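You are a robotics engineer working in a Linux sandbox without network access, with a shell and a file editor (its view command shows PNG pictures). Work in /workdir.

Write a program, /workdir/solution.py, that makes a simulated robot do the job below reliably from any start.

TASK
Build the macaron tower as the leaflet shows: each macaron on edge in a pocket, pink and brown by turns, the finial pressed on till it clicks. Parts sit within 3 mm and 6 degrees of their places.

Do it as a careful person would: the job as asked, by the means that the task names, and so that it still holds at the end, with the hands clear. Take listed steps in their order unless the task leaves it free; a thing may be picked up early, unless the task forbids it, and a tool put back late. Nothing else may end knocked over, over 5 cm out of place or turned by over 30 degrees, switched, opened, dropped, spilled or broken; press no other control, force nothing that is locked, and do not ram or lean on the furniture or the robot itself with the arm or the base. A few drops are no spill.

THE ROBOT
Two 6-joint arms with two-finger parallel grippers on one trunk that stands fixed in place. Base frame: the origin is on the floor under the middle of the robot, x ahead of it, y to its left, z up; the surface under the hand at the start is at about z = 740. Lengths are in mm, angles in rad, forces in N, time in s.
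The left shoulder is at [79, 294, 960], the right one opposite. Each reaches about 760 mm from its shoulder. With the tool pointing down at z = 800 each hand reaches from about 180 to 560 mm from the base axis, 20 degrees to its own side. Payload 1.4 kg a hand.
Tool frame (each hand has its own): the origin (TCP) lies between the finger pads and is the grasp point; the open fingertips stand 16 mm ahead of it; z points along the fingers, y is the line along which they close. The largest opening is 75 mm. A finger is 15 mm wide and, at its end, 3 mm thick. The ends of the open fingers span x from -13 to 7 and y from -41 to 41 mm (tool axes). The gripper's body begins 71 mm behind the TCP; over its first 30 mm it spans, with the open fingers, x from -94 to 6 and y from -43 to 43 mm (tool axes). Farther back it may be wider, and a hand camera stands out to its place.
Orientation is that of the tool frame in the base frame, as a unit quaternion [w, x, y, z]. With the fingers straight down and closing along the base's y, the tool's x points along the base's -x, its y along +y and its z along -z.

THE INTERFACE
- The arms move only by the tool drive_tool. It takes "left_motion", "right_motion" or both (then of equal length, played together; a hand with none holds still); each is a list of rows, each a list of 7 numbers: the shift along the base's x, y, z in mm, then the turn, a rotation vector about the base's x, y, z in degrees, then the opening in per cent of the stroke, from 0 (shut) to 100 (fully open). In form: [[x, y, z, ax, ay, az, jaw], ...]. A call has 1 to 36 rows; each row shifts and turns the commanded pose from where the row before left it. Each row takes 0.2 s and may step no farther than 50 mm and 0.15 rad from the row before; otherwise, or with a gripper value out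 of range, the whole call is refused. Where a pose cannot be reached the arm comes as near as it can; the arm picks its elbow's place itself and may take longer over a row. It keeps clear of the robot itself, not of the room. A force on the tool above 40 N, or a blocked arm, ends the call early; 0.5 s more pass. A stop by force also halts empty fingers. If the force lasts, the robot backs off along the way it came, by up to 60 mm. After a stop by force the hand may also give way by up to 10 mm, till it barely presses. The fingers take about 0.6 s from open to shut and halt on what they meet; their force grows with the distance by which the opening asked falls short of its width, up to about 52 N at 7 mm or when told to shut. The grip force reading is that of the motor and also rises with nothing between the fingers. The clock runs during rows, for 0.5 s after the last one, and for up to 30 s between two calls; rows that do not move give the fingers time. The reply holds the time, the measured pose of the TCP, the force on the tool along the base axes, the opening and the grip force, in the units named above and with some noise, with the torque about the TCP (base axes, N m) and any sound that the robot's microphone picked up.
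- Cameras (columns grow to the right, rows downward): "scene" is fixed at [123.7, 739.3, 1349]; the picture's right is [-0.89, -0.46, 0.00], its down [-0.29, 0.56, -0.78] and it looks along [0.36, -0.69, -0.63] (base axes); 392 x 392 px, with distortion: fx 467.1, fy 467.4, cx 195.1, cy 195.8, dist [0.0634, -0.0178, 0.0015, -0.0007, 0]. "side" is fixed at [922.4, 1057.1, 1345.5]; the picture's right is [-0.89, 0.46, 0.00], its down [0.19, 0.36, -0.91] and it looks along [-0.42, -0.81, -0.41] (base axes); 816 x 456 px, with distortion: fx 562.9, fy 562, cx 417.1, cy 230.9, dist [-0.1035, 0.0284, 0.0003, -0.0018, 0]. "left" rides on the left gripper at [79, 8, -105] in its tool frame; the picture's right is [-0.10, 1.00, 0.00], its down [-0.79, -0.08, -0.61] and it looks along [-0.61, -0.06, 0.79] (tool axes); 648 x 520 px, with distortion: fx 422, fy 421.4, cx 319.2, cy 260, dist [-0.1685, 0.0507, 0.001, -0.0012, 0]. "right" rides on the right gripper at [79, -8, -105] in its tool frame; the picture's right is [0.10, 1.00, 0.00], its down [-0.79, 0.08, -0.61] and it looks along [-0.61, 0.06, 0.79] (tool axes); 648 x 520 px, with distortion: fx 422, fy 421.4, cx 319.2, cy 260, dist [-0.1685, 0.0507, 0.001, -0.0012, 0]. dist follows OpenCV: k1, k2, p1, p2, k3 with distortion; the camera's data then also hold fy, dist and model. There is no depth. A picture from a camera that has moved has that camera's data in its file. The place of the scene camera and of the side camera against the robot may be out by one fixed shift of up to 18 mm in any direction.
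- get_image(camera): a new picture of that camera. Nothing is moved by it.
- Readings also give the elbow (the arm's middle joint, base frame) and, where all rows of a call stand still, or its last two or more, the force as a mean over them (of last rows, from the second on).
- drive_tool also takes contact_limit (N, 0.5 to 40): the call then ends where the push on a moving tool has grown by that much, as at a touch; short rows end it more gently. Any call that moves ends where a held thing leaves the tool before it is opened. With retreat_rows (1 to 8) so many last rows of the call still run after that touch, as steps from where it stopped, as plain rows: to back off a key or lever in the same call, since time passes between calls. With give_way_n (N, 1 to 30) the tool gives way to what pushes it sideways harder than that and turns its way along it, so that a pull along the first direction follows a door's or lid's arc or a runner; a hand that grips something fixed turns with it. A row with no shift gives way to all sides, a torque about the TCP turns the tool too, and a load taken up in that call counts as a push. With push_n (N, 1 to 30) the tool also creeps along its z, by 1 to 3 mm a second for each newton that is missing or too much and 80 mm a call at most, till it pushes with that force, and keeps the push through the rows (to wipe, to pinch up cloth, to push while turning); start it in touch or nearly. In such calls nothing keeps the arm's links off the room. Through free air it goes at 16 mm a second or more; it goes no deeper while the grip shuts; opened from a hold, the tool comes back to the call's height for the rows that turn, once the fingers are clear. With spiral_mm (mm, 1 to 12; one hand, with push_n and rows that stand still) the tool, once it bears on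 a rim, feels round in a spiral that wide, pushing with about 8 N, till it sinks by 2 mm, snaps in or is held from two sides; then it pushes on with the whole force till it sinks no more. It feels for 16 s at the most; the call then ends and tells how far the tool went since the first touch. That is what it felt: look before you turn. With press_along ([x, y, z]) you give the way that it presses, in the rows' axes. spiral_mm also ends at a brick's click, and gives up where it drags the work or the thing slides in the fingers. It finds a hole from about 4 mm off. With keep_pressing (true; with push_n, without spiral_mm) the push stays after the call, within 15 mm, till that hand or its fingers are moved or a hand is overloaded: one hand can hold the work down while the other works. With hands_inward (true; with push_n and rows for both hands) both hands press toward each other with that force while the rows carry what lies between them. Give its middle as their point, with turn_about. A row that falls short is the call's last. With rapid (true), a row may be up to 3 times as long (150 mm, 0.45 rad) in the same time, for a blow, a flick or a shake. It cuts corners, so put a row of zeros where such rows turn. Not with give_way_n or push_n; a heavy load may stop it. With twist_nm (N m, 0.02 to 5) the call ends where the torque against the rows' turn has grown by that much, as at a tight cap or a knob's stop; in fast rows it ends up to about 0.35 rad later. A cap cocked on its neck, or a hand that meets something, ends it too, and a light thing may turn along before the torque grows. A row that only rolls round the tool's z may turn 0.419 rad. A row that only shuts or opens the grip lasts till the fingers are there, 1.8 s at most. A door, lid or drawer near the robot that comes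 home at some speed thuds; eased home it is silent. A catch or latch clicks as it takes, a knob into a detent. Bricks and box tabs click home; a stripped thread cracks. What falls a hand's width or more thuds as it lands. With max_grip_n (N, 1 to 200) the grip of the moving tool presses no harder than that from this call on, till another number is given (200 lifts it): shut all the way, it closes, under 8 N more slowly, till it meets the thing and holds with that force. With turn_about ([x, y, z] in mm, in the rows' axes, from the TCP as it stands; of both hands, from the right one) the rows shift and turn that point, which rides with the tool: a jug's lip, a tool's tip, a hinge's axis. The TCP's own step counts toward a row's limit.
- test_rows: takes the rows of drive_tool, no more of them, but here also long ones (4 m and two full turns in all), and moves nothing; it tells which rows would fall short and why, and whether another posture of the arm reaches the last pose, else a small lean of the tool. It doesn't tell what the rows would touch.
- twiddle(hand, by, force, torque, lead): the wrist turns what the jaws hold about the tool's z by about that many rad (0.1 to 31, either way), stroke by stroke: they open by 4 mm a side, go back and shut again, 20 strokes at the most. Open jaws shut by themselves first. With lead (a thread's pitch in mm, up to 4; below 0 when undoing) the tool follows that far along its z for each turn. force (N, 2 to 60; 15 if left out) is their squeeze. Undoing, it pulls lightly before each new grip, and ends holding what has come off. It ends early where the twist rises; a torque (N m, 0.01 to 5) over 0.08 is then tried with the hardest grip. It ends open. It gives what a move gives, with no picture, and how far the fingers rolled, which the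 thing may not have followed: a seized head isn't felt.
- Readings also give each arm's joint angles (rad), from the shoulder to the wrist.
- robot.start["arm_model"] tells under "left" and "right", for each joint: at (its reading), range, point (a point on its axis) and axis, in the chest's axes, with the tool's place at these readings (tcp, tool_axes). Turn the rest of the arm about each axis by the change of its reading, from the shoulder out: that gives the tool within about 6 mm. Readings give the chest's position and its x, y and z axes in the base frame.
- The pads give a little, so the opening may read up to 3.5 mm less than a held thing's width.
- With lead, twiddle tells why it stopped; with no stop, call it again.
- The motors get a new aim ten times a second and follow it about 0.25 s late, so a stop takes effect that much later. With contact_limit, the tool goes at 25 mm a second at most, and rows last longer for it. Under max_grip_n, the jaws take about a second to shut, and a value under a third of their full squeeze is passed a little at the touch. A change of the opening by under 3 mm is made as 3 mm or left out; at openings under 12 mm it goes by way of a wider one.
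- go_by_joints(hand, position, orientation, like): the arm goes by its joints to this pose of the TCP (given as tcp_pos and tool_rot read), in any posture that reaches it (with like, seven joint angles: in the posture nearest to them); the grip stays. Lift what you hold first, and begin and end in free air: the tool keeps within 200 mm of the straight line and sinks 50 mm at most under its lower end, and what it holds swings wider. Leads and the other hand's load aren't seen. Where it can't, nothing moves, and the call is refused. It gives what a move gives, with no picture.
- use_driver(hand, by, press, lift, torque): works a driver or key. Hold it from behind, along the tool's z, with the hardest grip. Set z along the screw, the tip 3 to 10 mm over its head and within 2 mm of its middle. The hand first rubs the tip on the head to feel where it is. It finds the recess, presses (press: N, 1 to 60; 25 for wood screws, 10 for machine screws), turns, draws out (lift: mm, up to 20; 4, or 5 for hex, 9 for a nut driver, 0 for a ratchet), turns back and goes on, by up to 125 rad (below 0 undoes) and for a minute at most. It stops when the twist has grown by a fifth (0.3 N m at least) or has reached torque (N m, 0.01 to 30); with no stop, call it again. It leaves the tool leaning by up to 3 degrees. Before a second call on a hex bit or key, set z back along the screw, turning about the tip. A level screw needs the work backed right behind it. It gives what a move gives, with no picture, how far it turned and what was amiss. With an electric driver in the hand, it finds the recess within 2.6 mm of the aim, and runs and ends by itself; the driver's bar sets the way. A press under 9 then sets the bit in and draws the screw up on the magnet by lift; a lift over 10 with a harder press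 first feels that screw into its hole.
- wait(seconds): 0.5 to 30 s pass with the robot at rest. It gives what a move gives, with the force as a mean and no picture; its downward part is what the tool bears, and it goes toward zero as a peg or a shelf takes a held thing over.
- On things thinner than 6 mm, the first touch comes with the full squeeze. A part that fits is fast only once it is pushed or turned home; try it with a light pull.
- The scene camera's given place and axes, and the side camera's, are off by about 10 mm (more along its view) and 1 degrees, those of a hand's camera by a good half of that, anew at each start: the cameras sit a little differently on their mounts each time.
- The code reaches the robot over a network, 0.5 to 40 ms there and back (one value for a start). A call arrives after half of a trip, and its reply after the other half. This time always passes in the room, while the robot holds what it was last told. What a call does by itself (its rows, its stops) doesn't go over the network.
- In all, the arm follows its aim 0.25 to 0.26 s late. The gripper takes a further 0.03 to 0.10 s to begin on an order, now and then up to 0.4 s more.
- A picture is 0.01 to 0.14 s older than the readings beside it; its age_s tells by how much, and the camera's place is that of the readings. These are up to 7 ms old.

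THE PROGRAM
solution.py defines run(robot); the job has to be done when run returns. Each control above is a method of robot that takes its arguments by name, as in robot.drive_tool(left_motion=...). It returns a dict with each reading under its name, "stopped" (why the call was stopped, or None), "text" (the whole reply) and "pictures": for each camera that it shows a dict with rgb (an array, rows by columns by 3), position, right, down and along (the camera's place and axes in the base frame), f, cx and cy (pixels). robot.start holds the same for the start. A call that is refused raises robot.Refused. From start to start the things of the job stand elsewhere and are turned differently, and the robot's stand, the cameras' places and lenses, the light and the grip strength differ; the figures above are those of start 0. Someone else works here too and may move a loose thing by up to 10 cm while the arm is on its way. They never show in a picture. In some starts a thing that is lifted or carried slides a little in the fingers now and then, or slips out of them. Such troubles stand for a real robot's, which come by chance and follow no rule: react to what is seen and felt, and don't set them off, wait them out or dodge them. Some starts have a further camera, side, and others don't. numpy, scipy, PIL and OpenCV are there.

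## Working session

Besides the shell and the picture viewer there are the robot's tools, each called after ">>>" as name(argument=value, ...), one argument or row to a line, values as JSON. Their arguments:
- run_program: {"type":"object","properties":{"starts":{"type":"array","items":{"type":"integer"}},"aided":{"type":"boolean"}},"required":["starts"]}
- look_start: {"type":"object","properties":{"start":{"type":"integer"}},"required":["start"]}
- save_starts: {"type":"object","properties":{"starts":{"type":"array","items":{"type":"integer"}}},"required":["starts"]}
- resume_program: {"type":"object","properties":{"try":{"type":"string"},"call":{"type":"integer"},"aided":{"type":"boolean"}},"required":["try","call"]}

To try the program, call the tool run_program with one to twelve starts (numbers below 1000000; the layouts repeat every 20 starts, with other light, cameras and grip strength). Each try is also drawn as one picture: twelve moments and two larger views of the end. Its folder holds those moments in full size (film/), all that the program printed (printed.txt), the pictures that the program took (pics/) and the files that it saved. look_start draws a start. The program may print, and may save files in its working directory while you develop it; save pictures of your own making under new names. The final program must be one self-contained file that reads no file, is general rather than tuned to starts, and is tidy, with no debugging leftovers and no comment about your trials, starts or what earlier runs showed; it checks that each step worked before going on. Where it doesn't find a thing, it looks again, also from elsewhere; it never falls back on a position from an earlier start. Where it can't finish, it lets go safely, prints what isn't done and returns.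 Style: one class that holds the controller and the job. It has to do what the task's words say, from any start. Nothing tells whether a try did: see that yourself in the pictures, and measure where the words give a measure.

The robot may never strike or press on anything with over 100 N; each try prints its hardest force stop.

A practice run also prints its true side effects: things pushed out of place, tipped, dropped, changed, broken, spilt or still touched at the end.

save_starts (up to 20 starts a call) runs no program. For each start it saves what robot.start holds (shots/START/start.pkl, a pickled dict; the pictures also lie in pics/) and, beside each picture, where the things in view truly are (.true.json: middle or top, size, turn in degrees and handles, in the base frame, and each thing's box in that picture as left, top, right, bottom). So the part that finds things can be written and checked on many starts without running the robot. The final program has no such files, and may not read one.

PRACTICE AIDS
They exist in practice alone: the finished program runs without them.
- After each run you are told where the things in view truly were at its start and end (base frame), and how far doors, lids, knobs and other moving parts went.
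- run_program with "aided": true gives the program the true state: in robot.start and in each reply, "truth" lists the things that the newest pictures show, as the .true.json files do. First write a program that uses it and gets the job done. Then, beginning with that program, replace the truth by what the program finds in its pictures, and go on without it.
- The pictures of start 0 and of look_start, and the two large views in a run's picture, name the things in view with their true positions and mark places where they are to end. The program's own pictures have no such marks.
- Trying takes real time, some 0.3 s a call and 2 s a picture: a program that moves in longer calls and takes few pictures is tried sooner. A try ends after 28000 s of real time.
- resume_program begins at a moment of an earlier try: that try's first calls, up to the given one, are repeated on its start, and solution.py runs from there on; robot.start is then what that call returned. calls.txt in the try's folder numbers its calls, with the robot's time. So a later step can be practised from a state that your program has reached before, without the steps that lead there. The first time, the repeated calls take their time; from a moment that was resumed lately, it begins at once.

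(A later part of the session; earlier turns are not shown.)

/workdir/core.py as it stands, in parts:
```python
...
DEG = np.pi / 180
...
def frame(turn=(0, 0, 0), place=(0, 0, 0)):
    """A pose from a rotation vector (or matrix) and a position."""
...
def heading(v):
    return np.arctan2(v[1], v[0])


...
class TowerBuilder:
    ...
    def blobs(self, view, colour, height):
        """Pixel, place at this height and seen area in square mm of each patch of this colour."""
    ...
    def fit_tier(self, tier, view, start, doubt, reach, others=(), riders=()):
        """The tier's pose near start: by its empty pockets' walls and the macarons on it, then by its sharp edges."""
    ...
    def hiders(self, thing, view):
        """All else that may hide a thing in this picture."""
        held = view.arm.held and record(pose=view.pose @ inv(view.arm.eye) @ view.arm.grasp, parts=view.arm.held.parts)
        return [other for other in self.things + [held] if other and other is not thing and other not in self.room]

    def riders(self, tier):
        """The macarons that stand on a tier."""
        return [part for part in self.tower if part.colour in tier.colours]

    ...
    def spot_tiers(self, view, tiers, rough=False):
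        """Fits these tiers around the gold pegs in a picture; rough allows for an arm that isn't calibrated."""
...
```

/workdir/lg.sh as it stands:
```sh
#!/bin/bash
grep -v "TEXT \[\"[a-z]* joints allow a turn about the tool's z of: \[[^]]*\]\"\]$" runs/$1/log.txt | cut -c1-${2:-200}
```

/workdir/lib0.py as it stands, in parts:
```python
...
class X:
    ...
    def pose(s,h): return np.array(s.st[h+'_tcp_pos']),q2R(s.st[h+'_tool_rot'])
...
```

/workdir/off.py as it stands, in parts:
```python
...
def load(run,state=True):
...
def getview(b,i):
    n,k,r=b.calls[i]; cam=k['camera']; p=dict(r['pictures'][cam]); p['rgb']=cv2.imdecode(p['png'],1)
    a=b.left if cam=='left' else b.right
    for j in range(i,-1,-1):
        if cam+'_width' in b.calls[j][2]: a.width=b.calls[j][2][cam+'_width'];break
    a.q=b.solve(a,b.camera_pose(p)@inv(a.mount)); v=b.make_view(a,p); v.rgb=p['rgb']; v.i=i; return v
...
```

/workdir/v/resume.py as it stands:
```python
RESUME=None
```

```bash
cd /workdir && cat src/80_job* src/90_run*; cat dev.py e7.py go.sh mk.sh
```

```text
    # ---------------------------------------------------------------- the job

    def seat(self, tier, pocket):
        """The pose of a macaron in this pocket."""
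        return tier.pose @ frame(pocket * tier.pitch * Z) @ lying((tier.ring, 0, self.RADIUS), 0)

    def settle(self, macaron, tier, view=None):
        """Counts a macaron to the tower if it stands in a pocket for its colour, for all that a picture can tell."""
        pocket = self.pocket_of(macaron, tier)
        seat, place = self.seat(tier, pocket), macaron.pose[:3, 3]
        offset = inv(seat) @ macaron.pose
        sits = macaron.colour == tier.colours[pocket % len(tier.colours)] and norm(offset[:3, 3]) < 7 and norm(offset[:2, 2]) < 8 * DEG
        self.log("RESULT", offset[:3, 3] * [-1, 1, 1], offset[:2, 2] / DEG) if view else 0
        self.tower = [member for member in self.tower if member is not macaron] + [macaron] * bool(sits)
        if sits:
            place = self.point_at(view, self.project(view, place), seat[2, 3]) if view else place
            macaron.pose = seat @ shift(np.clip(apply(inv(seat), place), -self.PLAY, self.PLAY))
        return sits

    @staticmethod
    def pocket_of(macaron, tier):
        return round(heading(apply(inv(tier.pose), macaron.pose[:3, 3])) / tier.pitch) % tier.pockets

    def centre(self, tier):
        """Slides the large tier over the table to where both arms can work on it."""
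        self.tower = self.tower or [tier]
        here, macarons = tier.pose[:3, 3], [part.pose[0, 3] for part in self.parts if part.colour != "gold"]
        others = [other for other in self.things if other not in self.tower]
        spots = self.free_spots(tier, tier.rim + 8)
        spots = spots[spots[:, 0] > max(315, min(macarons) + 55)]
        strain = np.maximum(norm(spots - self.left.base, axis=1) - 25, norm(spots - self.right.base, axis=1))
        for spot in spots[np.argsort(strain)][:40]:
            if norm((spot - here)[:2]) < 25:
                break
            room = self.distance(np.linspace((*here[:2], self.table + 2), spot + 2 * Z, 30), others)
            way = room.min() > min(tier.rim + 4, room[0] - 1) and self.plan([tier], shift(spot + tier.base * Z) @ frame(tier.pose[:3, :3]))
            if way:
                self.take(way)
                self.follow(way.arm, self.straight(way.arm, self.hand_at(way.arm), way.put.hand), pace=14)
                self.let_go(way.arm, 10)
                view = self.look(way.arm)
                if not self.respot(tier, view):
                    self.lose(tier)
                return False
        return True

    def fill(self, tier):
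        """Stands a macaron in the hardest of the tier's empty pockets; true once all are seen to be filled."""
        for part in self.parts:
            if part.colour in tier.colours and part not in self.tower:
                self.settle(part, tier)
        empty = set(range(tier.pockets)) - {self.pocket_of(rider, tier) for rider in self.riders(tier)}
        if not empty:
            return self.inspect(tier)
        loose = {k: self.loose(tier.colours[k % len(tier.colours)]) for k in empty}
        strays = [part for k in empty for part in loose[k] if self.distance(part.pose[:3, 3], [tier]) < 25]
        if strays:
            loose = {k: strays[:1] for k in empty if strays[0] in loose[k]}
        ways = {k: self.plan(loose[k], self.seat(tier, k)) for k in loose}
        pocket = max(ways, key=lambda k: ways[k].cost if ways[k] else -1)
        way = self.route(loose[pocket], self.seat(tier, pocket))
        if way:
            self.stand(way, tier)
        return False

    def loose(self, colour):
        """The parts of this colour that aren't on the tower yet; that there is none is an error."""
        parts = [part for part in self.of_colour(colour) if part not in self.tower]
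        if not parts:
            self.lose(self.make_part(colour, (self.of_colour(colour) or self.tiers)[-1].pose))
            raise RuntimeError(f"a {self.missing[-1].name} is missing")
        return parts

    def stand(self, way, tier):
        """Lowers a macaron into its pocket, and checks that it stands there."""
        arm, macaron = way.arm, way.thing
        self.carry(way)
        self.approach(arm, self.steer(way, tier), (26, 17, 14))
        self.approach(arm, self.steer(way, tier, first=False), (10, 6, 3, 0.5))
        self.let_go(arm)
        view = self.look(arm)
        self.refit(tier, view)
        if not self.examine(macaron, tier, view):
            self.lose(macaron)
        if macaron not in self.tower:
            raise RuntimeError(f"the {macaron.name} doesn't stand in its pocket")

    def examine(self, macaron, tier, view):
        """Finds whether a macaron stands in its pocket or has tipped to either side; false if the picture doesn't tell."""
        seat, hiders = self.seat(tier, self.pocket_of(macaron, tier)), self.hiders(macaron, view)
        fits = [self.fit_outline(macaron, view, seat @ frame(tip * Y, 8 * tip * Z), np.repeat([4, 0.1], 3), 6, hiders)
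                for tip in (0, 0.85, -0.85)]
        best = max(fits, key=lambda fit: fit.good * fit.support * fit.share ** 2)
        self.log("examine", macaron.name, [(int(fit.support), round(float(fit.share), 2)) for fit in fits])
        told = best.good and best.support > 45 and best.share > (0.72 if best is fits[0] else 0.85)
        if told:
            macaron.pose = best.pose
            self.settle(macaron, tier, view)
        return told

    def inspect(self, tier):
        """Looks the tier over from above, till each macaron was seen well; true if none has left its pocket."""
        unseen, last = self.riders(tier), self.way.arm
        for arm, roll in ((last, 0), (last, 1.3), (last, -1.3), (self.other(last), 0)):
            view = unseen and self.watch(arm, tier, 250, roll, -0.3)
            if view:
                self.confirm(tier, view)
                unseen = [macaron for macaron in unseen if not self.examine(macaron, tier, view)]
                for macaron in list(unseen):
                    share = self.filled(macaron, view)
                    if share is not None and share < 0.2:
                        self.lose(macaron)
                        unseen.remove(macaron)
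        return len(self.riders(tier)) == tier.pockets

    def push(self, arm, goal, force, step=np.zeros(6)):
        """Presses straight down with this force while making a step; tells how far above the goal the hand stays."""
        self.drive(arm, [step / 2] * 2 + [np.zeros(6)] * 2, push_n=force, press_along=[0, 0, -1])
        self.log("pressed", force, gap(goal, self.hand_at(arm)) * np.repeat([1, 1 / DEG], 3), self.reply[arm.name + "_wrist_force"], arm.width)
        return self.hand_at(arm)[2, 3] - goal[2, 3]

    def put_on_peg(self, way, tier=None):
        """Lowers what the hand holds onto a peg; where it only stands on the peg's top, tries again a little aside."""
        arm, self.clicked = way.arm, False
        for far, turn in [(0, 0), (0, 0), *itertools.product((2.7, 4.5), (0, 3, 1, 4, 2, 5))]:
            goal = shift(apply(frame(turn * np.pi / 3 * Z), far * X)) @ self.steer(way, tier, first=False)
            self.approach(arm, goal, (20, 16, 13, 11))
            if self.push(arm, goal, self.FEEL) < 7 or self.clicked:
                return goal
            self.push(arm, goal, 1)
            self.approach(arm, goal, (19, 25))
        raise RuntimeError(f"the {way.thing.name} doesn't go onto the peg")

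    def click_home(self, arm, goal):
        """Pushes harder and harder, setting the hand straight again as it gives way, and eases off after the click."""
        for force in (self.PRESS / 2, self.PRESS, self.PRESS, self.PRESS):
            if not self.clicked:
                self.push(arm, goal, force, gap(self.hand_at(arm), goal) * [0.7, 0.7, 0, 0.7, 0.7, 0])
        self.push(arm, goal, 1)
        if not self.clicked:
            raise RuntimeError("the finial didn't click")

    def stack(self, tier):
        """Sets a tier on the peg of the one below, which is looked at past the held tier's rim; true once it sits."""
        below = self.tiers[self.tiers.index(tier) - 1]
        goal = below.pose @ shift(0, 0, self.COLUMN_TOP + tier.base)
        offset = inv(goal) @ tier.pose
        turn = min((heading(pose[:, 0]) for pose in offset @ spins(tier.pitch)), key=lambda yaw: abs(wrap(yaw, np.pi / 2)))
        self.log("STACKED", offset[:3, 3], offset[:2, 2] / DEG, wrap(turn, tier.notch) / DEG)
        if norm(offset[:3, 3] * [1, 1, 1.5]) < 10 and norm(offset[:2, 2]) < 4 * DEG and abs(wrap(turn, tier.notch)) < 5 * DEG:
            tier.pose = goal @ frame(turn * Z)
            self.tower.append(tier)
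            return True
        way = self.route([tier], goal, self.FEEL)
        if not way:
            return False
        arm, hover = way.arm, shift(self.HOVER * Z)

        def room(aside):
            q = self.readings_for(arm, hover @ way.put.hand @ shift(aside * Y))
            return min(self.slack(arm, q) * 200, self.clearance(arm, [q], self.hand_points(arm, way.grasp.width), [tier])[0])

        self.carry(way, max((below.rim + 10, -below.rim - 10), key=room))
        goal = self.steer(way, below)
        self.follow(arm, self.straight(arm, self.hand_at(arm), hover @ goal), pace=20)
        check(self, "over" + tier.name[0])
        self.approach(arm, goal, (32, 26))
        self.push(arm, self.put_on_peg(way), 1)
        self.let_go(arm, 9)
        tier.pose = way.goal @ frame(heading((inv(way.goal) @ tier.pose)[:, 0]) * Z)
        self.confirm(tier, self.look(arm))
        return False

    def crown(self, tier):
        """Presses the finial onto the top tier's peg; true once it has clicked home."""
        way = self.route(self.loose("gold"), tier.pose @ shift(0, 0, self.COLUMN_TOP + self.FINIAL / 2), self.PRESS)
        if not way:
            return False
        self.carry(way)
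        self.drive(way.arm, [np.zeros(6)] * 3, max_grip_n=200)
        self.approach(way.arm, self.steer(way, tier), (30, 24))
        check(self, "overf")
        self.click_home(way.arm, self.put_on_peg(way, tier))
        self.let_go(way.arm, 7)
        self.tower.append(way.thing)
        return True

    def insist(self, step, *arguments):
        """Repeats a step till it is done, recovering from what goes wrong on the way and shunning the postures of it."""
        troubles = 0
        for _ in range(60):
            try:
                troubles += 3 * self.recover()
                if step(*arguments):
                    return
            except (RuntimeError, self.robot.Refused) as trouble:
                self.log("TROUBLE", trouble)
                troubles += 1
                if troubles > 9:
                    raise
                if self.way:
                    self.shunned += [(self.way.arm, hold.postures[0]) for hold in (self.way.take, self.way.put)]
        raise RuntimeError("the step never came to an end")

    def steps(self):
        """The job in the leaflet's order: what each step is called, its method and what that works on."""
        large, medium, small = self.tiers
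        return [("finding the parts", self.survey), ("placing the large tier", self.centre, large),
                ("the pink and brown macarons", self.fill, large), ("the medium tier", self.stack, medium),
                ("the green macarons", self.fill, medium), ("the small tier", self.stack, small),
                ("the yellow macarons", self.fill, small), ("the finial", self.crown, small),
                ("the last look", self.fill, small)]

    def build(self):
        """Does the job as far as it can be done, and leaves both hands empty and raised."""
        steps = self.steps()
        try:
            while steps:
                self.insist(*steps[0][1:])
                steps.pop(0)
            print("The tower is built.")
        except (RuntimeError, ValueError, self.robot.Refused) as trouble:
            print(f"Stopped because {trouble}. Not done: {', '.join(step[0] for step in steps)}.")
        for arm, action in itertools.product(self.arms, (self.empty_hand, self.park)):
            try:
                action(arm)
            except (RuntimeError, ValueError, self.robot.Refused) as trouble:
                print(f"The {arm.name} hand may not be clear: {trouble}.")


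def run(robot):
    TowerBuilder(robot).build()


# ---- development only
import pickle, time, sys, traceback
np.set_printoptions(precision=2,suppress=True,linewidth=200)
class Rec:
    def __init__(s,robot):
        s.r=robot; s.Refused=robot.Refused; s.start=robot.start; s.calls=[]; s.f=open('log.txt','w'); s.pics=0; s.base=0; s.clock=0
    def log(s,*a): print('[%d p%d %.0fs]'%(len(s.calls),s.pics,s.clock),*[('%.2f'%x if isinstance(x,(float,np.floating)) else x) for x in a],file=s.f,flush=True)
    def __getattr__(s,n):
        f=getattr(s.r,n)
        def call(**k):
            r=f(**k)
            c={a:b for a,b in r.items() if a not in('pictures',)}
            c['pictures']={cn:{a:b for a,b in p.items() if a!='rgb'} for cn,p in r.get('pictures',{}).items()}
            for cn,p in r.get('pictures',{}).items():
                s.pics+=1; c['pictures'][cn]['png']=cv2.imencode('.png',p['rgb'],[cv2.IMWRITE_PNG_COMPRESSION,1])[1]
            s.calls.append((n,k,c)); s.clock=r.get('clock',s.clock)
            odd=[l for l in r['text'].split('\n') if l and not l.startswith(('left_','right_','clock','chest','taken','left joints allow','right joints allow'))]
            odd=[l for l in odd if 'joints allow' not in l]
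            if odd and n!='get_image': s.log('TEXT',odd)
            return r
        return call
    def save(s,b=None):
        st=None if b is None else dict(arms={a.name:(a.errors,a.eye) for a in b.arms},table=b.table,things=[(t.name,t.colour,t.pose) for t in b.tiers+b.parts],full={k:v for k,v in vars(b).items() if k not in('robot','log','reply') and not callable(v)})
        pickle.dump((s.start,s.calls,st),open('rec.pkl','wb'))
def check(b,tag):
    d={k:v for k,v in vars(b).items() if k not in('robot','log','reply') and not callable(v)}
    pickle.dump(d,open('ck_%s_%d.pkl'%(tag,len(b.robot.calls)+b.robot.base),'wb'))
def restore(robot,f):
    R=Rec(robot); b=TowerBuilder.__new__(TowerBuilder); vars(b).update(pickle.load(open('/workdir/runs/'+f,'rb'))); b.robot=R; b.log=R.log; b.reply=robot.start
    R.base=int(f.split('_')[-1][:-4])
    b.clicked=False
    for k,t in enumerate(b.tiers):
        n=b.make_tier(t.name); n.pose=t.pose; n.identity=t.identity; vars(t).update(vars(n))
    for p in b.parts:
        if p.colour=='gold': n=b.make_part('gold',p.pose); n.identity=p.identity; vars(p).update(vars(n))
    if not hasattr(b,'shunned'):
        b.way=None; b.shunned=[]
        b.parts=[b.make_part('gold',p.pose+shift(0,0,b.table+11.5-p.pose[2,3])-np.eye(4)) if p.colour=='gold' else p for p in b.parts]
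    return R,b
def make(robot):
    R=Rec(robot); b=TowerBuilder(R); b.log=R.log; return R,b
NAMES=['survey','centre','large','stackm','medium','stacks','small','crown','last']
def run(robot):
    spec=RESUME
    R,b=restore(robot,spec[0]) if spec else make(robot)
    try:
        for name,step in list(zip(NAMES,b.steps()))[spec[1] if spec else 0:spec[2] if spec else 9]:
            b.insist(*step[1:])
            b.log('DONE',name,b.tiers[0].pose[:3,3])
            check(b,name)
        for a in b.arms: b.park(a)
        print('BUILT')
    except Exception: b.log(traceback.format_exc()); print('EXC')
    finally: R.save(b)
#!/bin/bash
# usage: go.sh ['RUN/ck.pkl',from,to]
cd /workdir; echo "RESUME=${1:-None}" > v/resume.py; ./mk.sh dev.py v/resume.py e7.py
#!/bin/bash
# usage: mk.sh [extra files]  -> solution.py ; core.py is the class alone (for offline work)
cd /workdir; cat src/[0-8]*.py > core.py
if [ $# -gt 0 ]; then cat core.py "$@" > solution.py; else cat src/*.py > solution.py; fi
python3 -c "import ast;ast.parse(open('solution.py').read())"
```

```bash
cd /workdir; ls runs | tail -30; cat off.py t24.py t53.py replay.py sm.sh r.sh sh.py; ./sm.sh 031_start41 | head -40
```

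```text
024_start15
024_start3
024_start4
024_start7
024_start9
025_start0
026_start9
027_start9
028_start9
029_start9
030_start26
030_start27
030_start28
030_start30
030_start32
030_start36
030_start37
030_start39
031_start41
031_start42
031_start43
031_start45
031_start47
031_start48
031_start51
031_start53
031_start54
031_start56
031_start58
031_start59
import pickle,cv2,numpy as np,types,sys
import core
from core import *
np.set_printoptions(precision=2,suppress=True,linewidth=200)
def load(run,state=True):
    start,calls,st=pickle.load(open(f'runs/{run}/rec.pkl','rb'))
    if state and st and 'full' in st:
        b=TowerBuilder.__new__(TowerBuilder); vars(b).update(st['full']); b.robot=types.SimpleNamespace(start=start)
    else:
        b=TowerBuilder(types.SimpleNamespace(start=start))
        if state and st:
            for a in b.arms: a.errors,a.eye=st['arms'][a.name]
            b.table=st['table']
    b.log=print
    b.st=st; b.calls=calls
    return b
def getview(b,i):
    n,k,r=b.calls[i]; cam=k['camera']; p=dict(r['pictures'][cam]); p['rgb']=cv2.imdecode(p['png'],1)
    a=b.left if cam=='left' else b.right
    for j in range(i,-1,-1):
        if cam+'_width' in b.calls[j][2]: a.width=b.calls[j][2][cam+'_width'];break
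    a.q=b.solve(a,b.camera_pose(p)@inv(a.mount)); v=b.make_view(a,p); v.rgb=p['rgb']; v.i=i; return v
def pics(b): return [i for i,c in enumerate(b.calls) if c[0]=='get_image' and c[1]['camera'] in('left','right')]
from off import *
import time
def ck(f):
    b=TowerBuilder.__new__(TowerBuilder); vars(b).update(pickle.load(open(f,'rb'))); b.log=print; return b
if __name__=='__main__':
  b=ck('/tmp/rp/ck_centre_62.pkl'); L=b.tiers[0]
  for k in range(8):
    P=b.of_colour(L.colours[k%2]); s=b.seat(L,k); o=[]
    for a in b.arms:
        g=b.grasps(P[0])[0]; H=b.holds(a,P[0],s,g); h=b.free_hold(a,P[0],s,28,H)
        o.append((int(norm((s[:3,3]-a.base)[:2])),len(H),h and round(float(h.cost),1)))
    print(k,s[:2,3],o)
  for p in b.parts[:8]:
    a=b.left;H=b.holds(a,p,p.pose,g); h=b.free_hold(a,p,p.pose,32,H); print(p.name,p.pose[:3,3],len(H),h and round(h.cost,1),H and b.clearance(a,H[0].postures,b.hand_points(a,32),[p]))
from t24 import *
import glob
def sv(run):
    f=glob.glob(f'runs/{run}/ck_survey_*.pkl')[0]; n=int(f.split('_')[-1][:-4]); b=ck(f)
    start,calls,_=pickle.load(open(f'runs/{run}/rec.pkl','rb')); b.calls=calls; b.robot=types.SimpleNamespace(start=start)
    return b,[getview(b,i) for i in pics(b) if i<n]
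if __name__=='__main__':
    b,V=sv(sys.argv[1]); ims=[]
    for v in V:
        im=cv2.resize(v.rgb[...,::-1].copy(),None,fx=.5,fy=.5,interpolation=cv2.INTER_AREA); cv2.putText(im,str(v.i),(3,14),0,.5,(0,255,255),1); ims.append(im)
    while len(ims)%6: ims.append(ims[0]*0)
    cv2.imwrite('v/a.jpg',np.vstack([np.hstack(ims[k:k+6]) for k in range(0,len(ims),6)]))
import pickle,sys,os,cv2,importlib.util
class End(BaseException): pass
class Fake:
    class Refused(Exception): pass
    def __init__(s,run):
        s.start,s.calls,_=pickle.load(open(f'/workdir/runs/{run}/rec.pkl','rb')); s.i=0
    def __getattr__(s,n):
        def call(**k):
            if s.i>=len(s.calls) or s.calls[s.i][0]!=n or (n=='get_image' and s.calls[s.i][1]!=k): print('replay ends at',s.i,'of',len(s.calls)); raise End()
            r=dict(s.calls[s.i][2]); s.i+=1
            r['pictures']={c:dict(p,rgb=cv2.imdecode(p['png'],1)) for c,p in r['pictures'].items()}
            return r
        return call
os.makedirs('/tmp/rp',exist_ok=True); os.chdir('/tmp/rp'); sys.path.insert(0,'/workdir'); import solution
try: solution.run(Fake(sys.argv[1]))
except End: pass
#!/bin/bash
# summary of runs
for r in "$@"; do echo "== $r"; python3 - "$r" <<'P'
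import sys,re
L=open(f'/workdir/runs/{sys.argv[1]}/log.txt').read().split('\n')
res=[];ways=[];last=''
for l in L:
    if 'RESULT' in l:
        v=[float(x) for x in re.findall(r'-?\d+\.\d*',l.split('RESULT')[1])]; res.append('%.0f/%.0f'%(max(abs(v[1]),abs(v[2])),max(abs(v[3]),abs(v[4]))))
    elif ' WAY ' in l:
        w=l.split(' WAY ')[1]; t=w.split(']')[1].split(); ways.append(w[0].upper()+w.split()[1][0]+('r' if t[1].startswith(('41','39')) else '')+'%.0f'%float(t[0]))
    elif 'STACKED' in l:
        v=[float(x) for x in re.findall(r'-?\d+\.\d*',l.split('STACKED')[1])]
        if abs(v[2])<30: res.append('S%.0f,%.0f,%.0f/%.0f/%.0f'%(*v[:3],max(abs(v[3]),abs(v[4])),v[5]))
    elif 'pressed' in l:
        v=[float(x) for x in re.findall(r'-?\d+\.?\d*',l.split('pressed')[1])]
        if v[0]>1: ways.append('(%.0f:%.0f,%.0f,%.0f)'%tuple(v[:4]))
    elif 'heard: snap' in l: ways.append('SNAP')
    elif re.search('TROUBLE|TEXT|Error|FOUND|DONE (centre|last)',l): print(l[:170]) if l[l.find(']'):][:60]!=last else 0; last=l[l.find(']'):][:60]
print(*ways);print(*res)
P
done
#!/bin/bash
# r.sh RUN from to [cols]: log lines between these calls
./lg.sh $1 ${4:-190} | awk -F'[][ ]' -v a=$2 -v b=$3 '$2>=a && $2<=b' | grep -v "\] patch\|\] spot\|\] inspect" | uniq
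# sh.py RUN cols scale call... : montage of the pictures taken at these calls
import sys,pickle,cv2,numpy as np
run=sys.argv[1];cols=int(sys.argv[2]);sc=float(sys.argv[3])
start,calls,_=pickle.load(open(f'/workdir/runs/{run}/rec.pkl','rb')); ims=[]
for c in sys.argv[4:]:
    for n,p in calls[int(c)-1][2]['pictures'].items():
        im=cv2.resize(cv2.imdecode(p['png'],1)[...,::-1].copy(),None,fx=sc,fy=sc,interpolation=cv2.INTER_AREA); cv2.putText(im,c+n[0],(3,14),0,0.5,(0,255,255),1); ims.append(im)
h=max(i.shape[0] for i in ims);w=max(i.shape[1] for i in ims); M=np.zeros(((len(ims)+cols-1)//cols*h,cols*w,3),np.uint8)
for k,i in enumerate(ims): M[k//cols*h:k//cols*h+i.shape[0],k%cols*w:k%cols*w+i.shape[1]]=i
cv2.imwrite('/workdir/v/a.jpg',M)
== 031_start41
[52 p24 128s] TROUBLE not all tiers were found
[149 p68 374s] FOUND 18 [array([ 449.05, -108.73,  767.34]), array([568.22, 823.09, 745.34]), array([ 732.9 , -438.96,  745.34]), array([ 576.66, -302.92,  746.96])] 741.
[161 p70 422s] DONE centre [414.95 -81.32 768.85]
[195 p77 489s] TROUBLE the brown macaron isn't in the left hand as it should be
[351 p107 742s] TROUBLE no hand can bring a medium tier to its place
[473 p133 971s] TROUBLE the green macaron doesn't stand in its pocket
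[473 p133 971s] TROUBLE no hand can bring a green macaron to its place
    raise RuntimeError(f"no hand can bring a {things[0].name} to its place")
RuntimeError: no hand can bring a green macaron to its place
Rl0 Rb3 Lb10 Rb5 Rp1 Rpr7 Lp2 Lb1 Lb1 Lp0 Lm6 (7:-0,1,1) Rg1 Rg0 Rg0 Rgr3
1/1 2/1 3/1 2/1 1/1 1/2 1/1 1/1 1/1 3/0 2/1 1/1 2/0 2/1 1/0 2/1 S-1,1,1/0/-0 2/0 2/0 3/0 1/4
```

```bash
cd /workdir && python3 - <<'E'
import pickle
s,c,_=pickle.load(open('runs/031_start41/rec.pkl','rb'))
print([ (i+1,x[1]['camera'][0]) for i,x in enumerate(c[:150]) if x[0]=='get_image'])
E
./r.sh 031_start41 0 150 | cut -c1-150 | head -50
```

```text
[(3, 'l'), (5, 'l'), (7, 'l'), (9, 'l'), (11, 'l'), (13, 'l'), (16, 'r'), (18, 'r'), (20, 'r'), (22, 'r'), (24, 'r'), (26, 'r'), (29, 'l'), (31, 'l'), (33, 'l'), (35, 'l'), (37, 'l'), (39, 'l'), (42, 'r'), (44, 'r'), (46, 'r'), (48, 'r'), (50, 'r'), (52, 'r'), (55, 'l'), (57, 'l'), (59, 'l'), (61, 'l'), (63, 'l'), (65, 'l'), (68, 'r'), (70, 'r'), (72, 'r'), (74, 'r'), (76, 'r'), (78, 'r'), (81, 'l'), (83, 'l'), (85, 'l'), (87, 'l'), (89, 'l'), (91, 'l'), (94, 'r'), (96, 'r'), (98, 'r'), (100, 'r'), (102, 'r'), (104, 'r'), (107, 'l'), (109, 'l'), (111, 'l'), (113, 'l'), (115, 'l'), (117, 'l'), (120, 'r'), (122, 'r'), (124, 'r'), (126, 'r'), (128, 'r'), (130, 'r'), (133, 'r'), (135, 'r'), (137, 'r'), (141, 'l'), (143, 'l'), (145, 'l'), (147, 'l'), (149, 'l')]
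[52 p24 128s] TROUBLE not all tiers were found
[104 p48 258s] TROUBLE not all tiers were found
[130 p60 323s] cal [0.98 2.27 1.72 1.57 0.89 1.25 1.09 2.68 1.74 1.98 2.02 1.63 1.21]
[130 p60 323s] FOOT [ 740.89 -114.39  739.75] -0.09 0.08 0.08
[130 p60 323s] FOOT [ 671.35 -676.73  739.75] -0.03 0.08 0.08
[133 p61 331s] right medium tier 119 0.98 [-7.6   2.72 -1.52 -0.01  0.01 -2.09]
[133 p61 331s] right medium tier 96 0.80 [ -1.05 695.23  -0.25  -0.14   0.19   1.92]
[135 p62 336s] right large tier 148 0.98 [-4.93 -3.66  0.01 -0.    0.01 -0.79]
[137 p63 341s] right large tier 148 0.99 [-1.67  6.35  1.37  0.    0.   -1.57]
[145 p66 363s] left large tier 149 0.97 [-3.35 -2.48  7.72  0.01  0.    2.36]
[147 p67 368s] left large tier 148 1.00 [-4.83  1.02  5.62 -0.01  0.01 -2.35]
[149 p68 374s] cal [ 1.17  1.95  1.81  1.51  1.1   1.82  1.5   2.11  1.86  1.85  1.71  1.66  1.75  1.89 22.95  1.11  1.44  1.74  2.12]
[149 p68 374s] FOOT [ 742.59 -114.73  741.34] -0.09 0.08 0.08
[149 p68 374s] FOOT [ 671.05 -678.4   741.34] -0.01 0.08 0.08
[149 p68 374s] FOUND 18 [array([ 449.05, -108.73,  767.34]), array([568.22, 823.09, 745.34]), array([ 732.9 , -438.96,  745.34]), array([ 576.66, -302
[149 p68 374s] DONE survey [ 449.05 -108.73  767.34]
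[149 p68 374s] WAY right large tier [ 449.05 -108.73  767.34] 0.06 22.00 [ 0.54  0.87  1.26  1.03  1.61 -0.83] [ 0.66  0.83  1.34  0.99  1.61 -0.71] F
```

```bash
cd /workdir && python3 sh.py 031_start41 4 0.6 16 18 20 22 24 26 42 44 46 48 50 133
```

```text
(no output)
```

View /workdir/v/a.jpg

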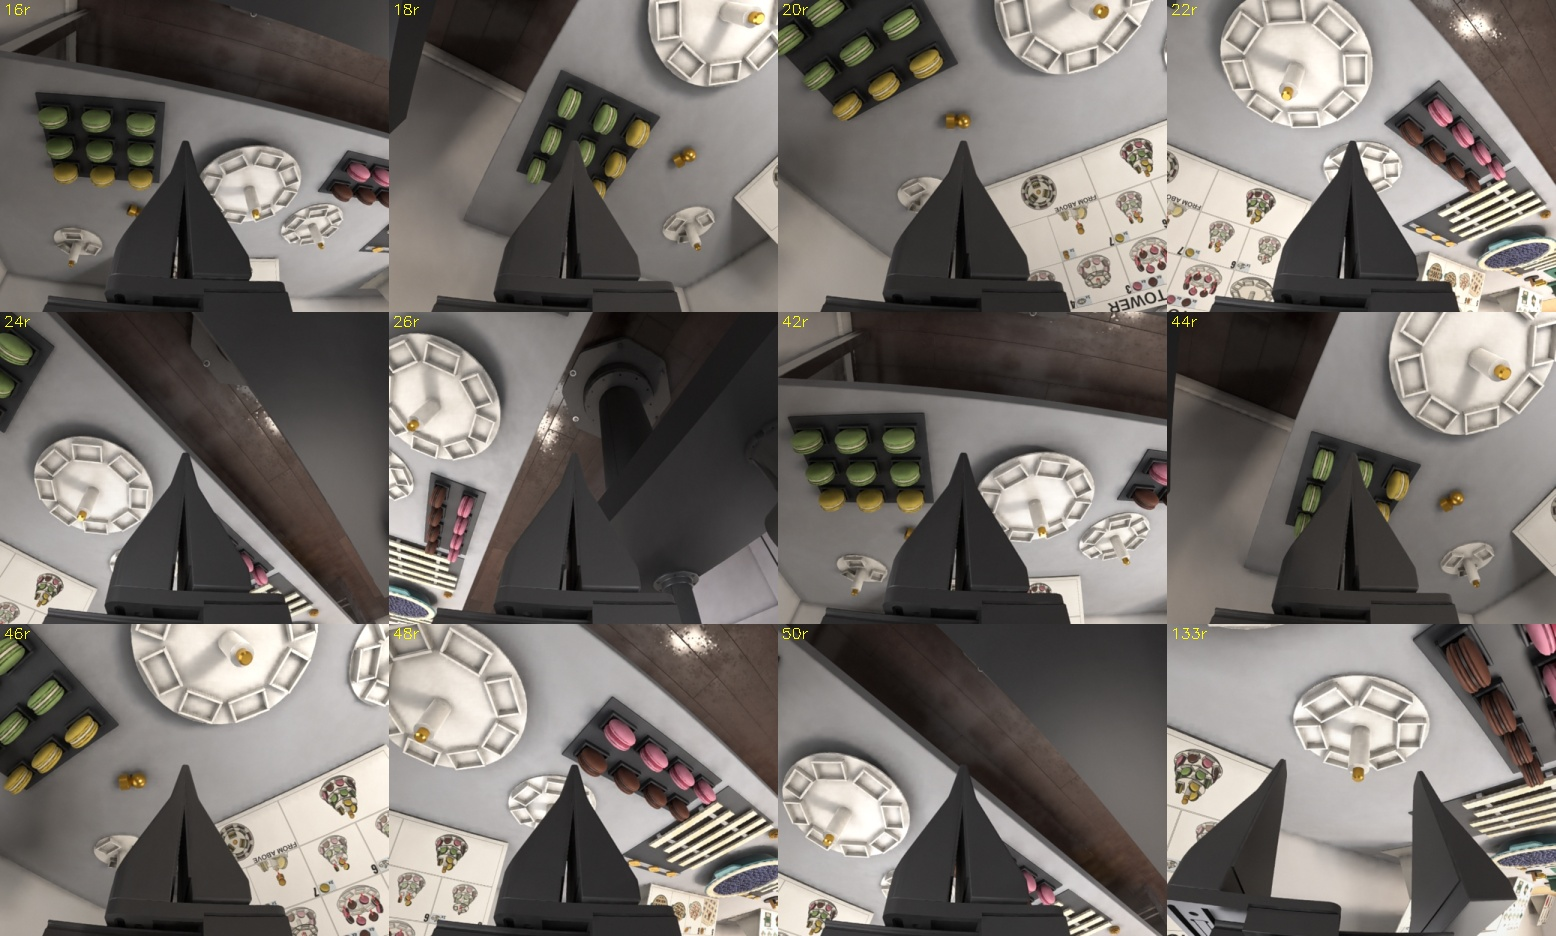

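```bash
cd /workdir && cat > t60.py <<'E'
from t53 import *
run=sys.argv[1]
b=load(run,state=False); b.log=lambda *a:0
for c in map(int,sys.argv[2:]):
    v=getview(b,c-1); t=b.tiers[2]
    print('call',c)
    for pixel,place,area in b.blobs(v,'gold',b.table+62):
        print('  blob',pixel,place,int(area))
    orig=b.fit_tier
    out=[]
    def ft(tier,*a,**k):
        f=orig(tier,*a,**k); out.append((tier.name[0],int(f.support),round(float(f.share),2),f.pose[:2,3].round())); return f
    b.fit_tier=ft
    r=list(b.spot_tiers(v,b.tiers,rough=True)); del b.fit_tier
    for k in range(0,len(out),9): print('   ',[(o[0],o[1],o[2]) for o in out[k:k+9]],out[k+8][3])
E
python3 t60.py 031_start41 16 18 42 44
```

```text
call 16
  blob [109.22 288.06] [ 438.48 -439.68  802.  ] 1353
  blob [170.66 293.27] [ 432.1  -380.75  802.  ] 1243
  blob [233.5  298.38] [ 425.89 -322.37  802.  ] 1135
  blob [222.84 351.15] [ 501.6  -327.55  802.  ] 436
  blob [426.27 355.19] [ 465.61 -118.61  802.  ] 170
  blob [534.27 408.06] [539.19  59.8  802.  ] 124
    [('l', 102, 0.97), ('l', 104, 0.97), ('l', 100, 0.97), ('m', 15, 0.2), ('m', 15, 0.2), ('m', 10, 0.13), ('s', 0, 0.0), ('s', 0, 0.0), ('s', 0, 0.0)] [ 454. -133.]
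    [('l', 35, 0.24), ('l', 38, 0.24), ('l', 29, 0.2), ('m', 41, 0.34), ('m', 45, 0.37), ('m', 38, 0.32), ('s', 32, 0.55), ('s', 33, 0.56), ('s', 32, 0.55)] [538.  62.]
call 18
  blob [608.47  28.5 ] [ 456.69 -123.62  802.  ] 234
  blob [413.87 222.55] [ 436.05 -309.95  802.  ] 1046
  blob [492.11 262.19] [ 520.01 -306.47  802.  ] 678
  blob [377.51 274.05] [ 441.12 -367.88  802.  ] 978
  blob [513.14 408.61] [ 711.49 -457.85  802.  ] 105
    [('l', 79, 1.0), ('l', 82, 1.0), ('l', 81, 1.0), ('m', 8, 0.12), ('m', 13, 0.21), ('m', 6, 0.1), ('s', 0, 0.02), ('s', 0, 0.02), ('s', 3, 0.1)] [ 454. -125.]
    [('l', 4, 0.03), ('l', 4, 0.03), ('l', 0, 0.0), ('m', 23, 0.19), ('m', 28, 0.24), ('m', 27, 0.23), ('s', 8, 0.13), ('s', 13, 0.25), ('s', 10, 0.16)] [ 700. -454.]
call 42
  blob [ 90.15 312.28] [ 440.77 -431.57  802.  ] 1357
  blob [153.3  313.39] [ 434.31 -372.53  802.  ] 1245
  blob [220.46 314.3 ] [ 428.06 -314.01  802.  ] 1140
  blob [440.03 364.83] [ 472.03 -116.17  802.  ] 174
  blob [217.45 368.18] [ 499.65 -321.57  802.  ] 194
    [('l', 110, 0.96), ('l', 108, 0.96), ('l', 34, 0.31), ('m', 13, 0.14), ('m', 19, 0.21), ('m', 21, 0.23), ('s', 0, 0.0), ('s', 0, 0.0), ('s', 0, 0.0)] [ 479. -115.]
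    [('l', 13, 0.12), ('l', 13, 0.13), ('l', 14, 0.14), ('m', 8, 0.11), ('m', 13, 0.19), ('m', 5, 0.08), ('s', 5, 0.16), ('s', 5, 0.14), ('s', 2, 0.07)] [ 503. -315.]
call 44
  blob [558.52  99.92] [ 461.33 -126.03  802.  ] 263
  blob [385.45 287.4 ] [ 438.31 -298.02  802.  ] 874
  blob [474.24 314.94] [ 521.34 -293.77  802.  ] 680
    [('l', 116, 1.0), ('l', 116, 1.0), ('l', 115, 1.0), ('m', 9, 0.09), ('m', 10, 0.09), ('m', 17, 0.16), ('s', 0, 0.0), ('s', 8, 0.16), ('s', 0, 0.0)] [ 466. -126.]
```

```bash
cd /workdir && ./r.sh 031_start41 395 480 170 | head -40; grep -c . runs/031_start41/log.txt
```

```text
[396 p118 845s] took green macaron [ 0.21 -1.38 -1.31  0.17  0.03 -0.36] 21.10 7.50
[399 p119 854s] refit medium tier 103 0.98 [ 2.26  1.94  1.18  0.22 -0.    0.02]
[399 p119 854s] held green macaron 48 0.96 [-0.57  0.12  3.73 -0.17  1.27  0.63] 21.20
[403 p120 857s] refit medium tier 92 0.96 [ 0.16 -0.11  0.55 -0.1  -0.04  0.02]
[403 p120 857s] held green macaron 47 0.94 [-0.02  0.07  0.02 -0.17 -0.6  -0.34] 21.20
[410 p121 865s] refit medium tier 104 0.95 [-0.11  0.62  1.03  0.03 -0.08  0.21]
[410 p121 865s] examine green macaron [(91, 0.93), (40, 0.37), (39, 0.36)]
[410 p121 865s] RESULT [-0.41  2.32 -1.11] [-0.24 -0.3 ]
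[410 p121 865s] WAY right green macaron [ 415.72 -377.3   765.32] 0.32 22.00 [-0.31  0.67  1.78  0.72  1.6   1.18] [ 0.74  0.81  1.21  1.12  1.74 -1.67] False False
[413 p122 876s] refit green macaron 97 1.00 [-1.68 -1.54  1.28 -0.02 -0.13 -0.25]
[418 p122 882s] took green macaron [ 0.16 -0.61 -0.55 -0.15 -0.09 -0.  ] 21.20 6.00
[421 p123 893s] refit medium tier 118 1.00 [-0.36 -0.38 -1.07  0.27 -0.18  0.01]
[421 p123 893s] held green macaron 46 0.94 [0.6  0.06 1.58 0.47 0.21 0.28] 21.20
[425 p124 897s] refit medium tier 110 1.00 [-0.74  0.09  0.23 -0.   -0.    0.06]
[425 p124 897s] held green macaron 47 0.96 [ 0.15 -0.05 -0.27  0.29 -1.21  0.22] 21.20
[432 p125 904s] refit medium tier 118 0.98 [ 0.33  0.09  1.65 -1.    3.32 -0.04]
[432 p125 904s] examine green macaron [(94, 0.95), (51, 0.5), (38, 0.36)]
[432 p125 904s] RESULT [-0.61 -1.79  0.96] [0.32 0.42]
[432 p125 904s] WAY right green macaron [ 353.36 -319.34  764.82] 0.22 22.00 [-0.2   0.46  2.15  0.56  1.6   1.31] [0.67 0.74 1.27 1.02 1.63 0.36] False False
[435 p126 918s] refit green macaron 97 1.00 [-2.    1.15  1.52  0.08 -0.19  0.07]
[440 p126 925s] took green macaron [ 0.06  0.41 -1.34  0.05  0.09 -0.  ] 21.20 5.70
[442 p127 932s] refit medium tier 124 0.99 [ 0.87 -0.45 -1.31 -0.06  0.27 -0.02]
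[442 p127 932s] held green macaron 43 0.93 [ 0.5   0.11  0.15 -0.28  0.81 -0.19] 21.20
[446 p128 936s] refit medium tier 110 0.98 [-0.62  0.13 -0.08 -0.07  0.06  0.1 ]
[446 p128 936s] held green macaron 41 0.89 [-0.25  0.02  0.17 -0.19 -0.25  0.05] 21.20
[453 p129 943s] refit medium tier 104 0.83 [ 0.41  0.38  1.73 -3.6   0.39  0.11]
[453 p129 943s] examine green macaron [(95, 0.97), (37, 0.34), (40, 0.37)]
[453 p129 943s] RESULT [-0.53 -2.53 -0.45] [ 0.12 -0.11]
[453 p129 943s] WAY right green macaron [ 408.72 -311.94  764.63] 3.07 41.00 [-0.01  0.65  1.81  0.64  1.59 -0.09] [ 0.56  0.63  1.47  1.09  1.61 -0.28] False False
[455 p130 948s] refit green macaron 104 0.99 [-0.98 -0.19  2.05  0.15 -0.8  -0.01]
[460 p130 955s] took green macaron [ 0.23 -0.71 -0.52 -0.01 -0.16 -0.  ] 40.80 3.30
[462 p131 960s] refit medium tier 84 0.82 [-0.44 -0.42 -1.72 -0.25 -0.02  0.02]
[462 p131 960s] held green macaron 72 1.00 [-0.58  0.1   1.06  0.12  0.43 -0.05] 40.80
[466 p132 964s] refit medium tier 42 0.76 [ 0.92 -1.1  -0.18  0.26  0.15 -0.08]
[466 p132 964s] held green macaron 71 1.00 [-0.08 -0.02  0.13  0.07  0.22 -0.15] 40.80
[473 p133 971s] refit medium tier 67 0.68 [-2.23 -1.63  4.27  0.97 -1.6   2.54]
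[473 p133 971s] examine green macaron [(81, 0.94), (76, 0.75), (26, 0.41)]
[473 p133 971s] RESULT [-8.67 -1.49 -1.38] [ 4.06 -2.55]
[473 p133 971s] TROUBLE the green macaron doesn't stand in its pocket
[473 p133 971s] TROUBLE no hand can bring a green macaron to its place
338
```

```bash
cd /workdir && python3 sh.py 031_start41 2 1.0 453 473 && cat dbg.py
```

```text
import cv2,numpy as np
from core import apply,inv
def draw(b,v,rgb,pts,col=(0,0,255),s=1,im=None):
    if im is None: im=cv2.resize(np.ascontiguousarray(rgb[...,::-1]),None,fx=s,fy=s,interpolation=cv2.INTER_CUBIC)
    for p in b.project(v,np.asarray(pts,float)):
        if np.abs(p).max()<3000: cv2.circle(im,tuple(int(round(((x+.5)*s-.5)*8)) for x in p),8,col,-1,cv2.LINE_AA,3)
    return im
```

View /workdir/v/a.jpg

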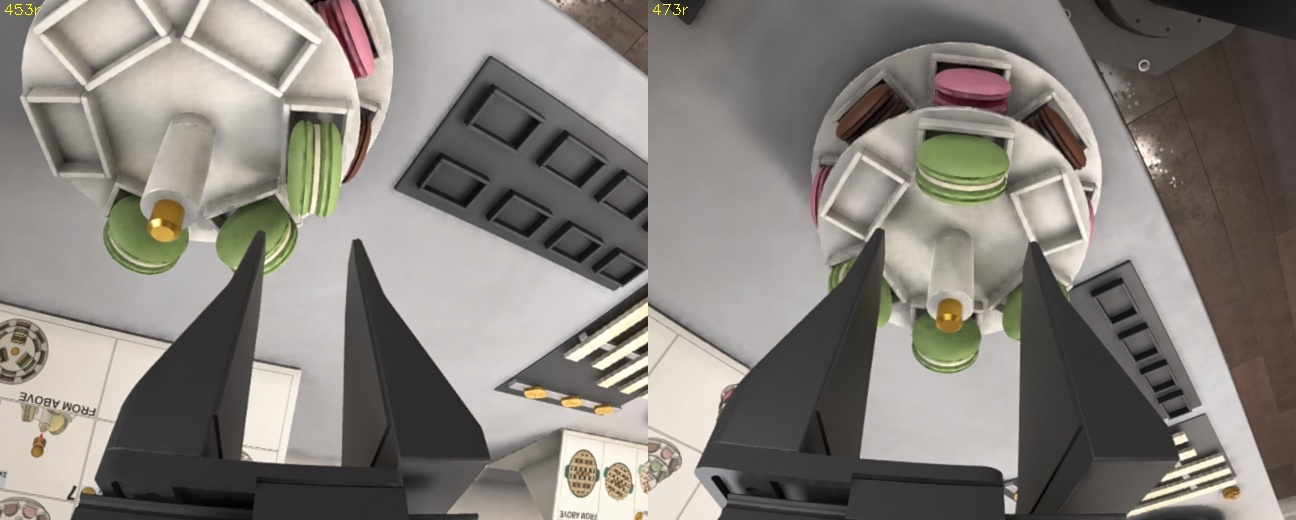

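```bash
cd /workdir && cat > t61.py <<'E'
from t53 import *
from dbg import draw
b=load('031_start41'); v=getview(b,472)
L,M,S=b.tiers
print(M.pose[:3,3],M.pose[:3,2]/DEG,[ (p.name,p.pose[:3,3]) for p in b.parts if p.colour=='green' and p not in b.tower])
oth=b.hiders(M,v)
for doubt in [(8,8,6,.02,.02,.1),(8,8,6,.06,.06,.1)]:
  for t in [(0,0,0),(.07,0,0),(-.07,0,0),(0,.07,0),(0,-.07,0)]:
    f=b.fit_tier(M,v,M.pose@frame(t),doubt,9,oth,b.riders(M))
    print(doubt[3],t,int(f.support),round(f.share,2),f.pose[:3,3],f.pose[:3,2]/DEG,heading(f.pose[:,0])/DEG)
E
python3 t61.py
```

```text
[414.7  -85.72 828.81] [ 2.39  3.55 57.14] [('green macaron', array([ 368.27, -449.22,  763.4 ])), ('green macaron', array([ 424.04, -444.65,  762.32]))]
0.02 (0, 0, 0) 78 0.7 [415.91 -84.96 827.77] [ 1.69  2.6  57.21] 51.6626580017639
0.02 (0.07, 0, 0) 75 0.68 [414.75 -84.94 827.74] [ 3.39  1.01 57.19] 52.52573806519373
0.02 (-0.07, 0, 0) 73 0.68 [415.54 -85.79 828.38] [ 0.17  5.29 57.05] 51.43252916738265
0.02 (0, 0.07, 0) 74 0.66 [415.66 -85.93 831.07] [ 4.68  7.29 56.64] 51.38538022321425
0.02 (0, -0.07, 0) 86 0.77 [413.52 -85.48 827.33] [ 1.05  0.53 57.28] 49.99327225222723
0.06 (0, 0, 0) 78 0.7 [416.2  -84.67 827.44] [ 1.27  1.99 57.25] 51.48705850355421
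0.06 (0.07, 0, 0) 75 0.68 [414.75 -84.89 825.84] [ 1.57  0.04 57.27] 50.06422832952359
0.06 (-0.07, 0, 0) 77 0.71 [415.75 -85.24 827.7 ] [ 1.04  3.2  57.2 ] 51.121810829167764
0.06 (0, 0.07, 0) 75 0.67 [416.07 -85.22 828.59] [ 2.05  5.04 57.04] 51.34607067113916
0.06 (0, -0.07, 0) 85 0.76 [413.5  -85.46 827.18] [ 1.32  0.5  57.28] 50.10861403506623
```

```bash
cd /workdir && ./r.sh 031_start42 40 110 170 | grep -v "refit\|held" | head -30; for r in runs/03[01]_start*; do grep -H "isn't where" $r/log.txt | cut -c1-120; done
```

```text
[41 p18 87s] left medium tier 125 1.00 [-12.2   11.69  -1.54   0.02  -0.02   2.09]
[43 p19 90s] left medium tier 111 1.00 [-11.     5.65   0.84   0.01   0.01  -0.  ]
[45 p20 94s] left large tier 168 0.99 [-4.   -7.25 -2.37  0.05  0.01  3.12]
[47 p21 98s] left large tier 149 0.97 [-1.79 -4.69 -3.34  0.01 -0.03  2.34]
[49 p22 102s] left medium tier 122 1.00 [-11.59  10.88  -1.37  -0.03  -0.05   3.13]
[49 p22 102s] cal [1.44 1.88 2.48 2.19 5.8  2.89 2.73 2.36 2.09 1.96 2.42 1.45 1.38 1.5  2.04]
[49 p22 102s] FOOT [751.15 135.04 741.25] -0.07 0.08 0.08
[49 p22 102s] FOOT [ 550.9  -533.78  741.25] -0.03 0.07 0.07
[49 p22 102s] FOUND 18 [array([544.9 ,  45.04, 767.25]), array([608.51, 323.26, 745.25]), array([ 672.14, -174.84,  745.25]), array([ 626.21, -390.99,  748.46])] 741.25
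[49 p22 102s] DONE survey [544.9   45.04 767.25]
[49 p22 102s] WAY left large tier [544.9   45.04 767.25] 3.13 22.00 [ 0.69  1.1   0.93  0.95  1.98 -1.86] [ 0.93  0.79  1.53  0.76  1.99 -1.61] False False
[56 p23 131s] took large tier [ 1.17 -1.18  0.91 -0.28 -0.3  -0.35] 21.80 52.00
[60 p24 138s] DONE centre [416.06  23.53 766.7 ]
[60 p24 138s] WAY left brown macaron [414.17 309.17 763.25] 2.29 22.00 [-0.11  0.58  1.93  0.6   1.59  1.41] [0.48 1.12 0.88 1.07 1.32 1.66] False False
[68 p25 161s] took brown macaron [ 1.24 -0.83  0.05 -0.11 -0.11  0.2 ] 21.20 6.50
[70 p26 167s] TROUBLE the large tier isn't where it was
[78 p26 181s] WAY left brown macaron [414.85 314.2  765.14] 0.19 22.00 [ 0.11  0.55  1.97  0.57  1.59 -1.52] [ 0.93  0.92  1.32  0.85  1.6  -1.58] False False
[86 p27 204s] took brown macaron [-0.45  0.22 -0.19 -0.08  0.12  0.08] 21.20 5.70
[95 p29 217s] WAY right brown macaron [380.21 -35.92 763.04] 9.21 22.00 [0.69 0.94 1.28 0.94 1.61 0.03] [ 0.45  1.18  0.87  0.48  1.09 -0.59] False False
[103 p30 243s] took brown macaron [-0.57 -0.82 -2.52  0.04  0.24 -0.05] 21.40 3.30
runs/030_start27/log.txt:[145 p41 293s] TROUBLE the brown macaron isn't where it was
runs/030_start27/log.txt:[410 p97 704s] TROUBLE the small tier isn't where it was
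runs/030_start27/log.txt:[414 p99 714s] TROUBLE the small tier isn't where it was
runs/030_start27/log.txt:[452 p108 808s] TROUBLE the small tier isn't where it was
runs/030_start32/log.txt:[458 p104 789s] TROUBLE the yellow macaron isn't where it was
runs/030_start36/log.txt:[127 p39 241s] TROUBLE the brown macaron isn't where it was
runs/030_start36/log.txt:[779 p241 2607s] TROUBLE the yellow macaron isn't where it was
runs/030_start36/log.txt:[796 p248 2722s] TROUBLE the yellow macaron isn't where it was
runs/030_start36/log.txt:    raise RuntimeError(f"the {thing.name} isn't where it was")
runs/030_start36/log.txt:RuntimeError: the yellow macaron isn't where it was
runs/030_start39/log.txt:[52 p23 144s] TROUBLE the large tier isn't where it was
runs/031_start42/log.txt:[70 p26 167s] TROUBLE the large tier isn't where it was
runs/031_start42/log.txt:[241 p58 468s] TROUBLE the brown macaron isn't where it was
runs/031_start42/log.txt:[464 p105 884s] TROUBLE the small tier isn't where it was
runs/031_start43/log.txt:[51 p23 128s] TROUBLE the large tier isn't where it was
runs/031_start45/log.txt:[176 p62 464s] TROUBLE the pink macaron isn't where it was
runs/031_start45/log.txt:[240 p91 683s] TROUBLE the pink macaron isn't where it was
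runs/031_start45/log.txt:[290 p114 855s] TROUBLE the pink macaron isn't where it was
runs/031_start45/log.txt:    raise RuntimeError(f"the {thing.name} isn't where it was")
runs/031_start45/log.txt:RuntimeError: the pink macaron isn't where it was
runs/031_start53/log.txt:[250 p61 512s] TROUBLE the brown macaron isn't where it was
```

```bash
cd /workdir && ls runs/031_start43; cat runs/031_start43/printed.txt | tail -5; ./r.sh 031_start43 0 9999 150 | grep -n -B6 -A6 "TEXT" | head -50
```

```text
calls.txt
ck_centre_64.pkl
ck_survey_49.pkl
film
film.png
log.txt
pics
printed.txt
rec.pkl
solution.py
EXC
65-[147 p42 284s] refit large tier 141 1.00 [ 0.33 -0.04  1.14  0.01 -0.11 -0.11]
66-[147 p42 284s] examine brown macaron [(75, 0.78), (35, 0.37), (39, 0.4)]
67-[147 p42 284s] RESULT [-0.78  2.32  0.25] [1.15 0.56]
68-[147 p42 284s] WAY left pink macaron [344.3  350.33 763.89] 0.35 22.00 [-0.32  0.46  2.17  0.54  1.56  1.15] [ 0.73  0.83  1.38  0.93  1.56 -0.14] Fal
69-[149 p43 290s] refit pink macaron 99 1.00 [-2.64 -0.98  3.31 -0.05  0.03 -0.24]
70-[154 p43 296s] took pink macaron [-0.49  0.37 -1.06  0.04  0.01 -0.19] 21.20 5.40
71:[155 p43 300s] TEXT ['heard: thud, thud', 'stopped in row 8 (left hand): the held thing left the tool; the commanded pose is now the measured one']
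72-[155 p43 300s] TROUBLE the left arm was stopped: stopped in row 8 (left hand): the held thing left the tool; the commanded pose is now the measured on
73-[217 p71 516s] TROUBLE a pink macaron is missing
74-[279 p99 758s] TROUBLE a pink macaron is missing
75-[341 p127 992s] TROUBLE a pink macaron is missing
76-[341 p127 992s] Traceback (most recent call last):
```

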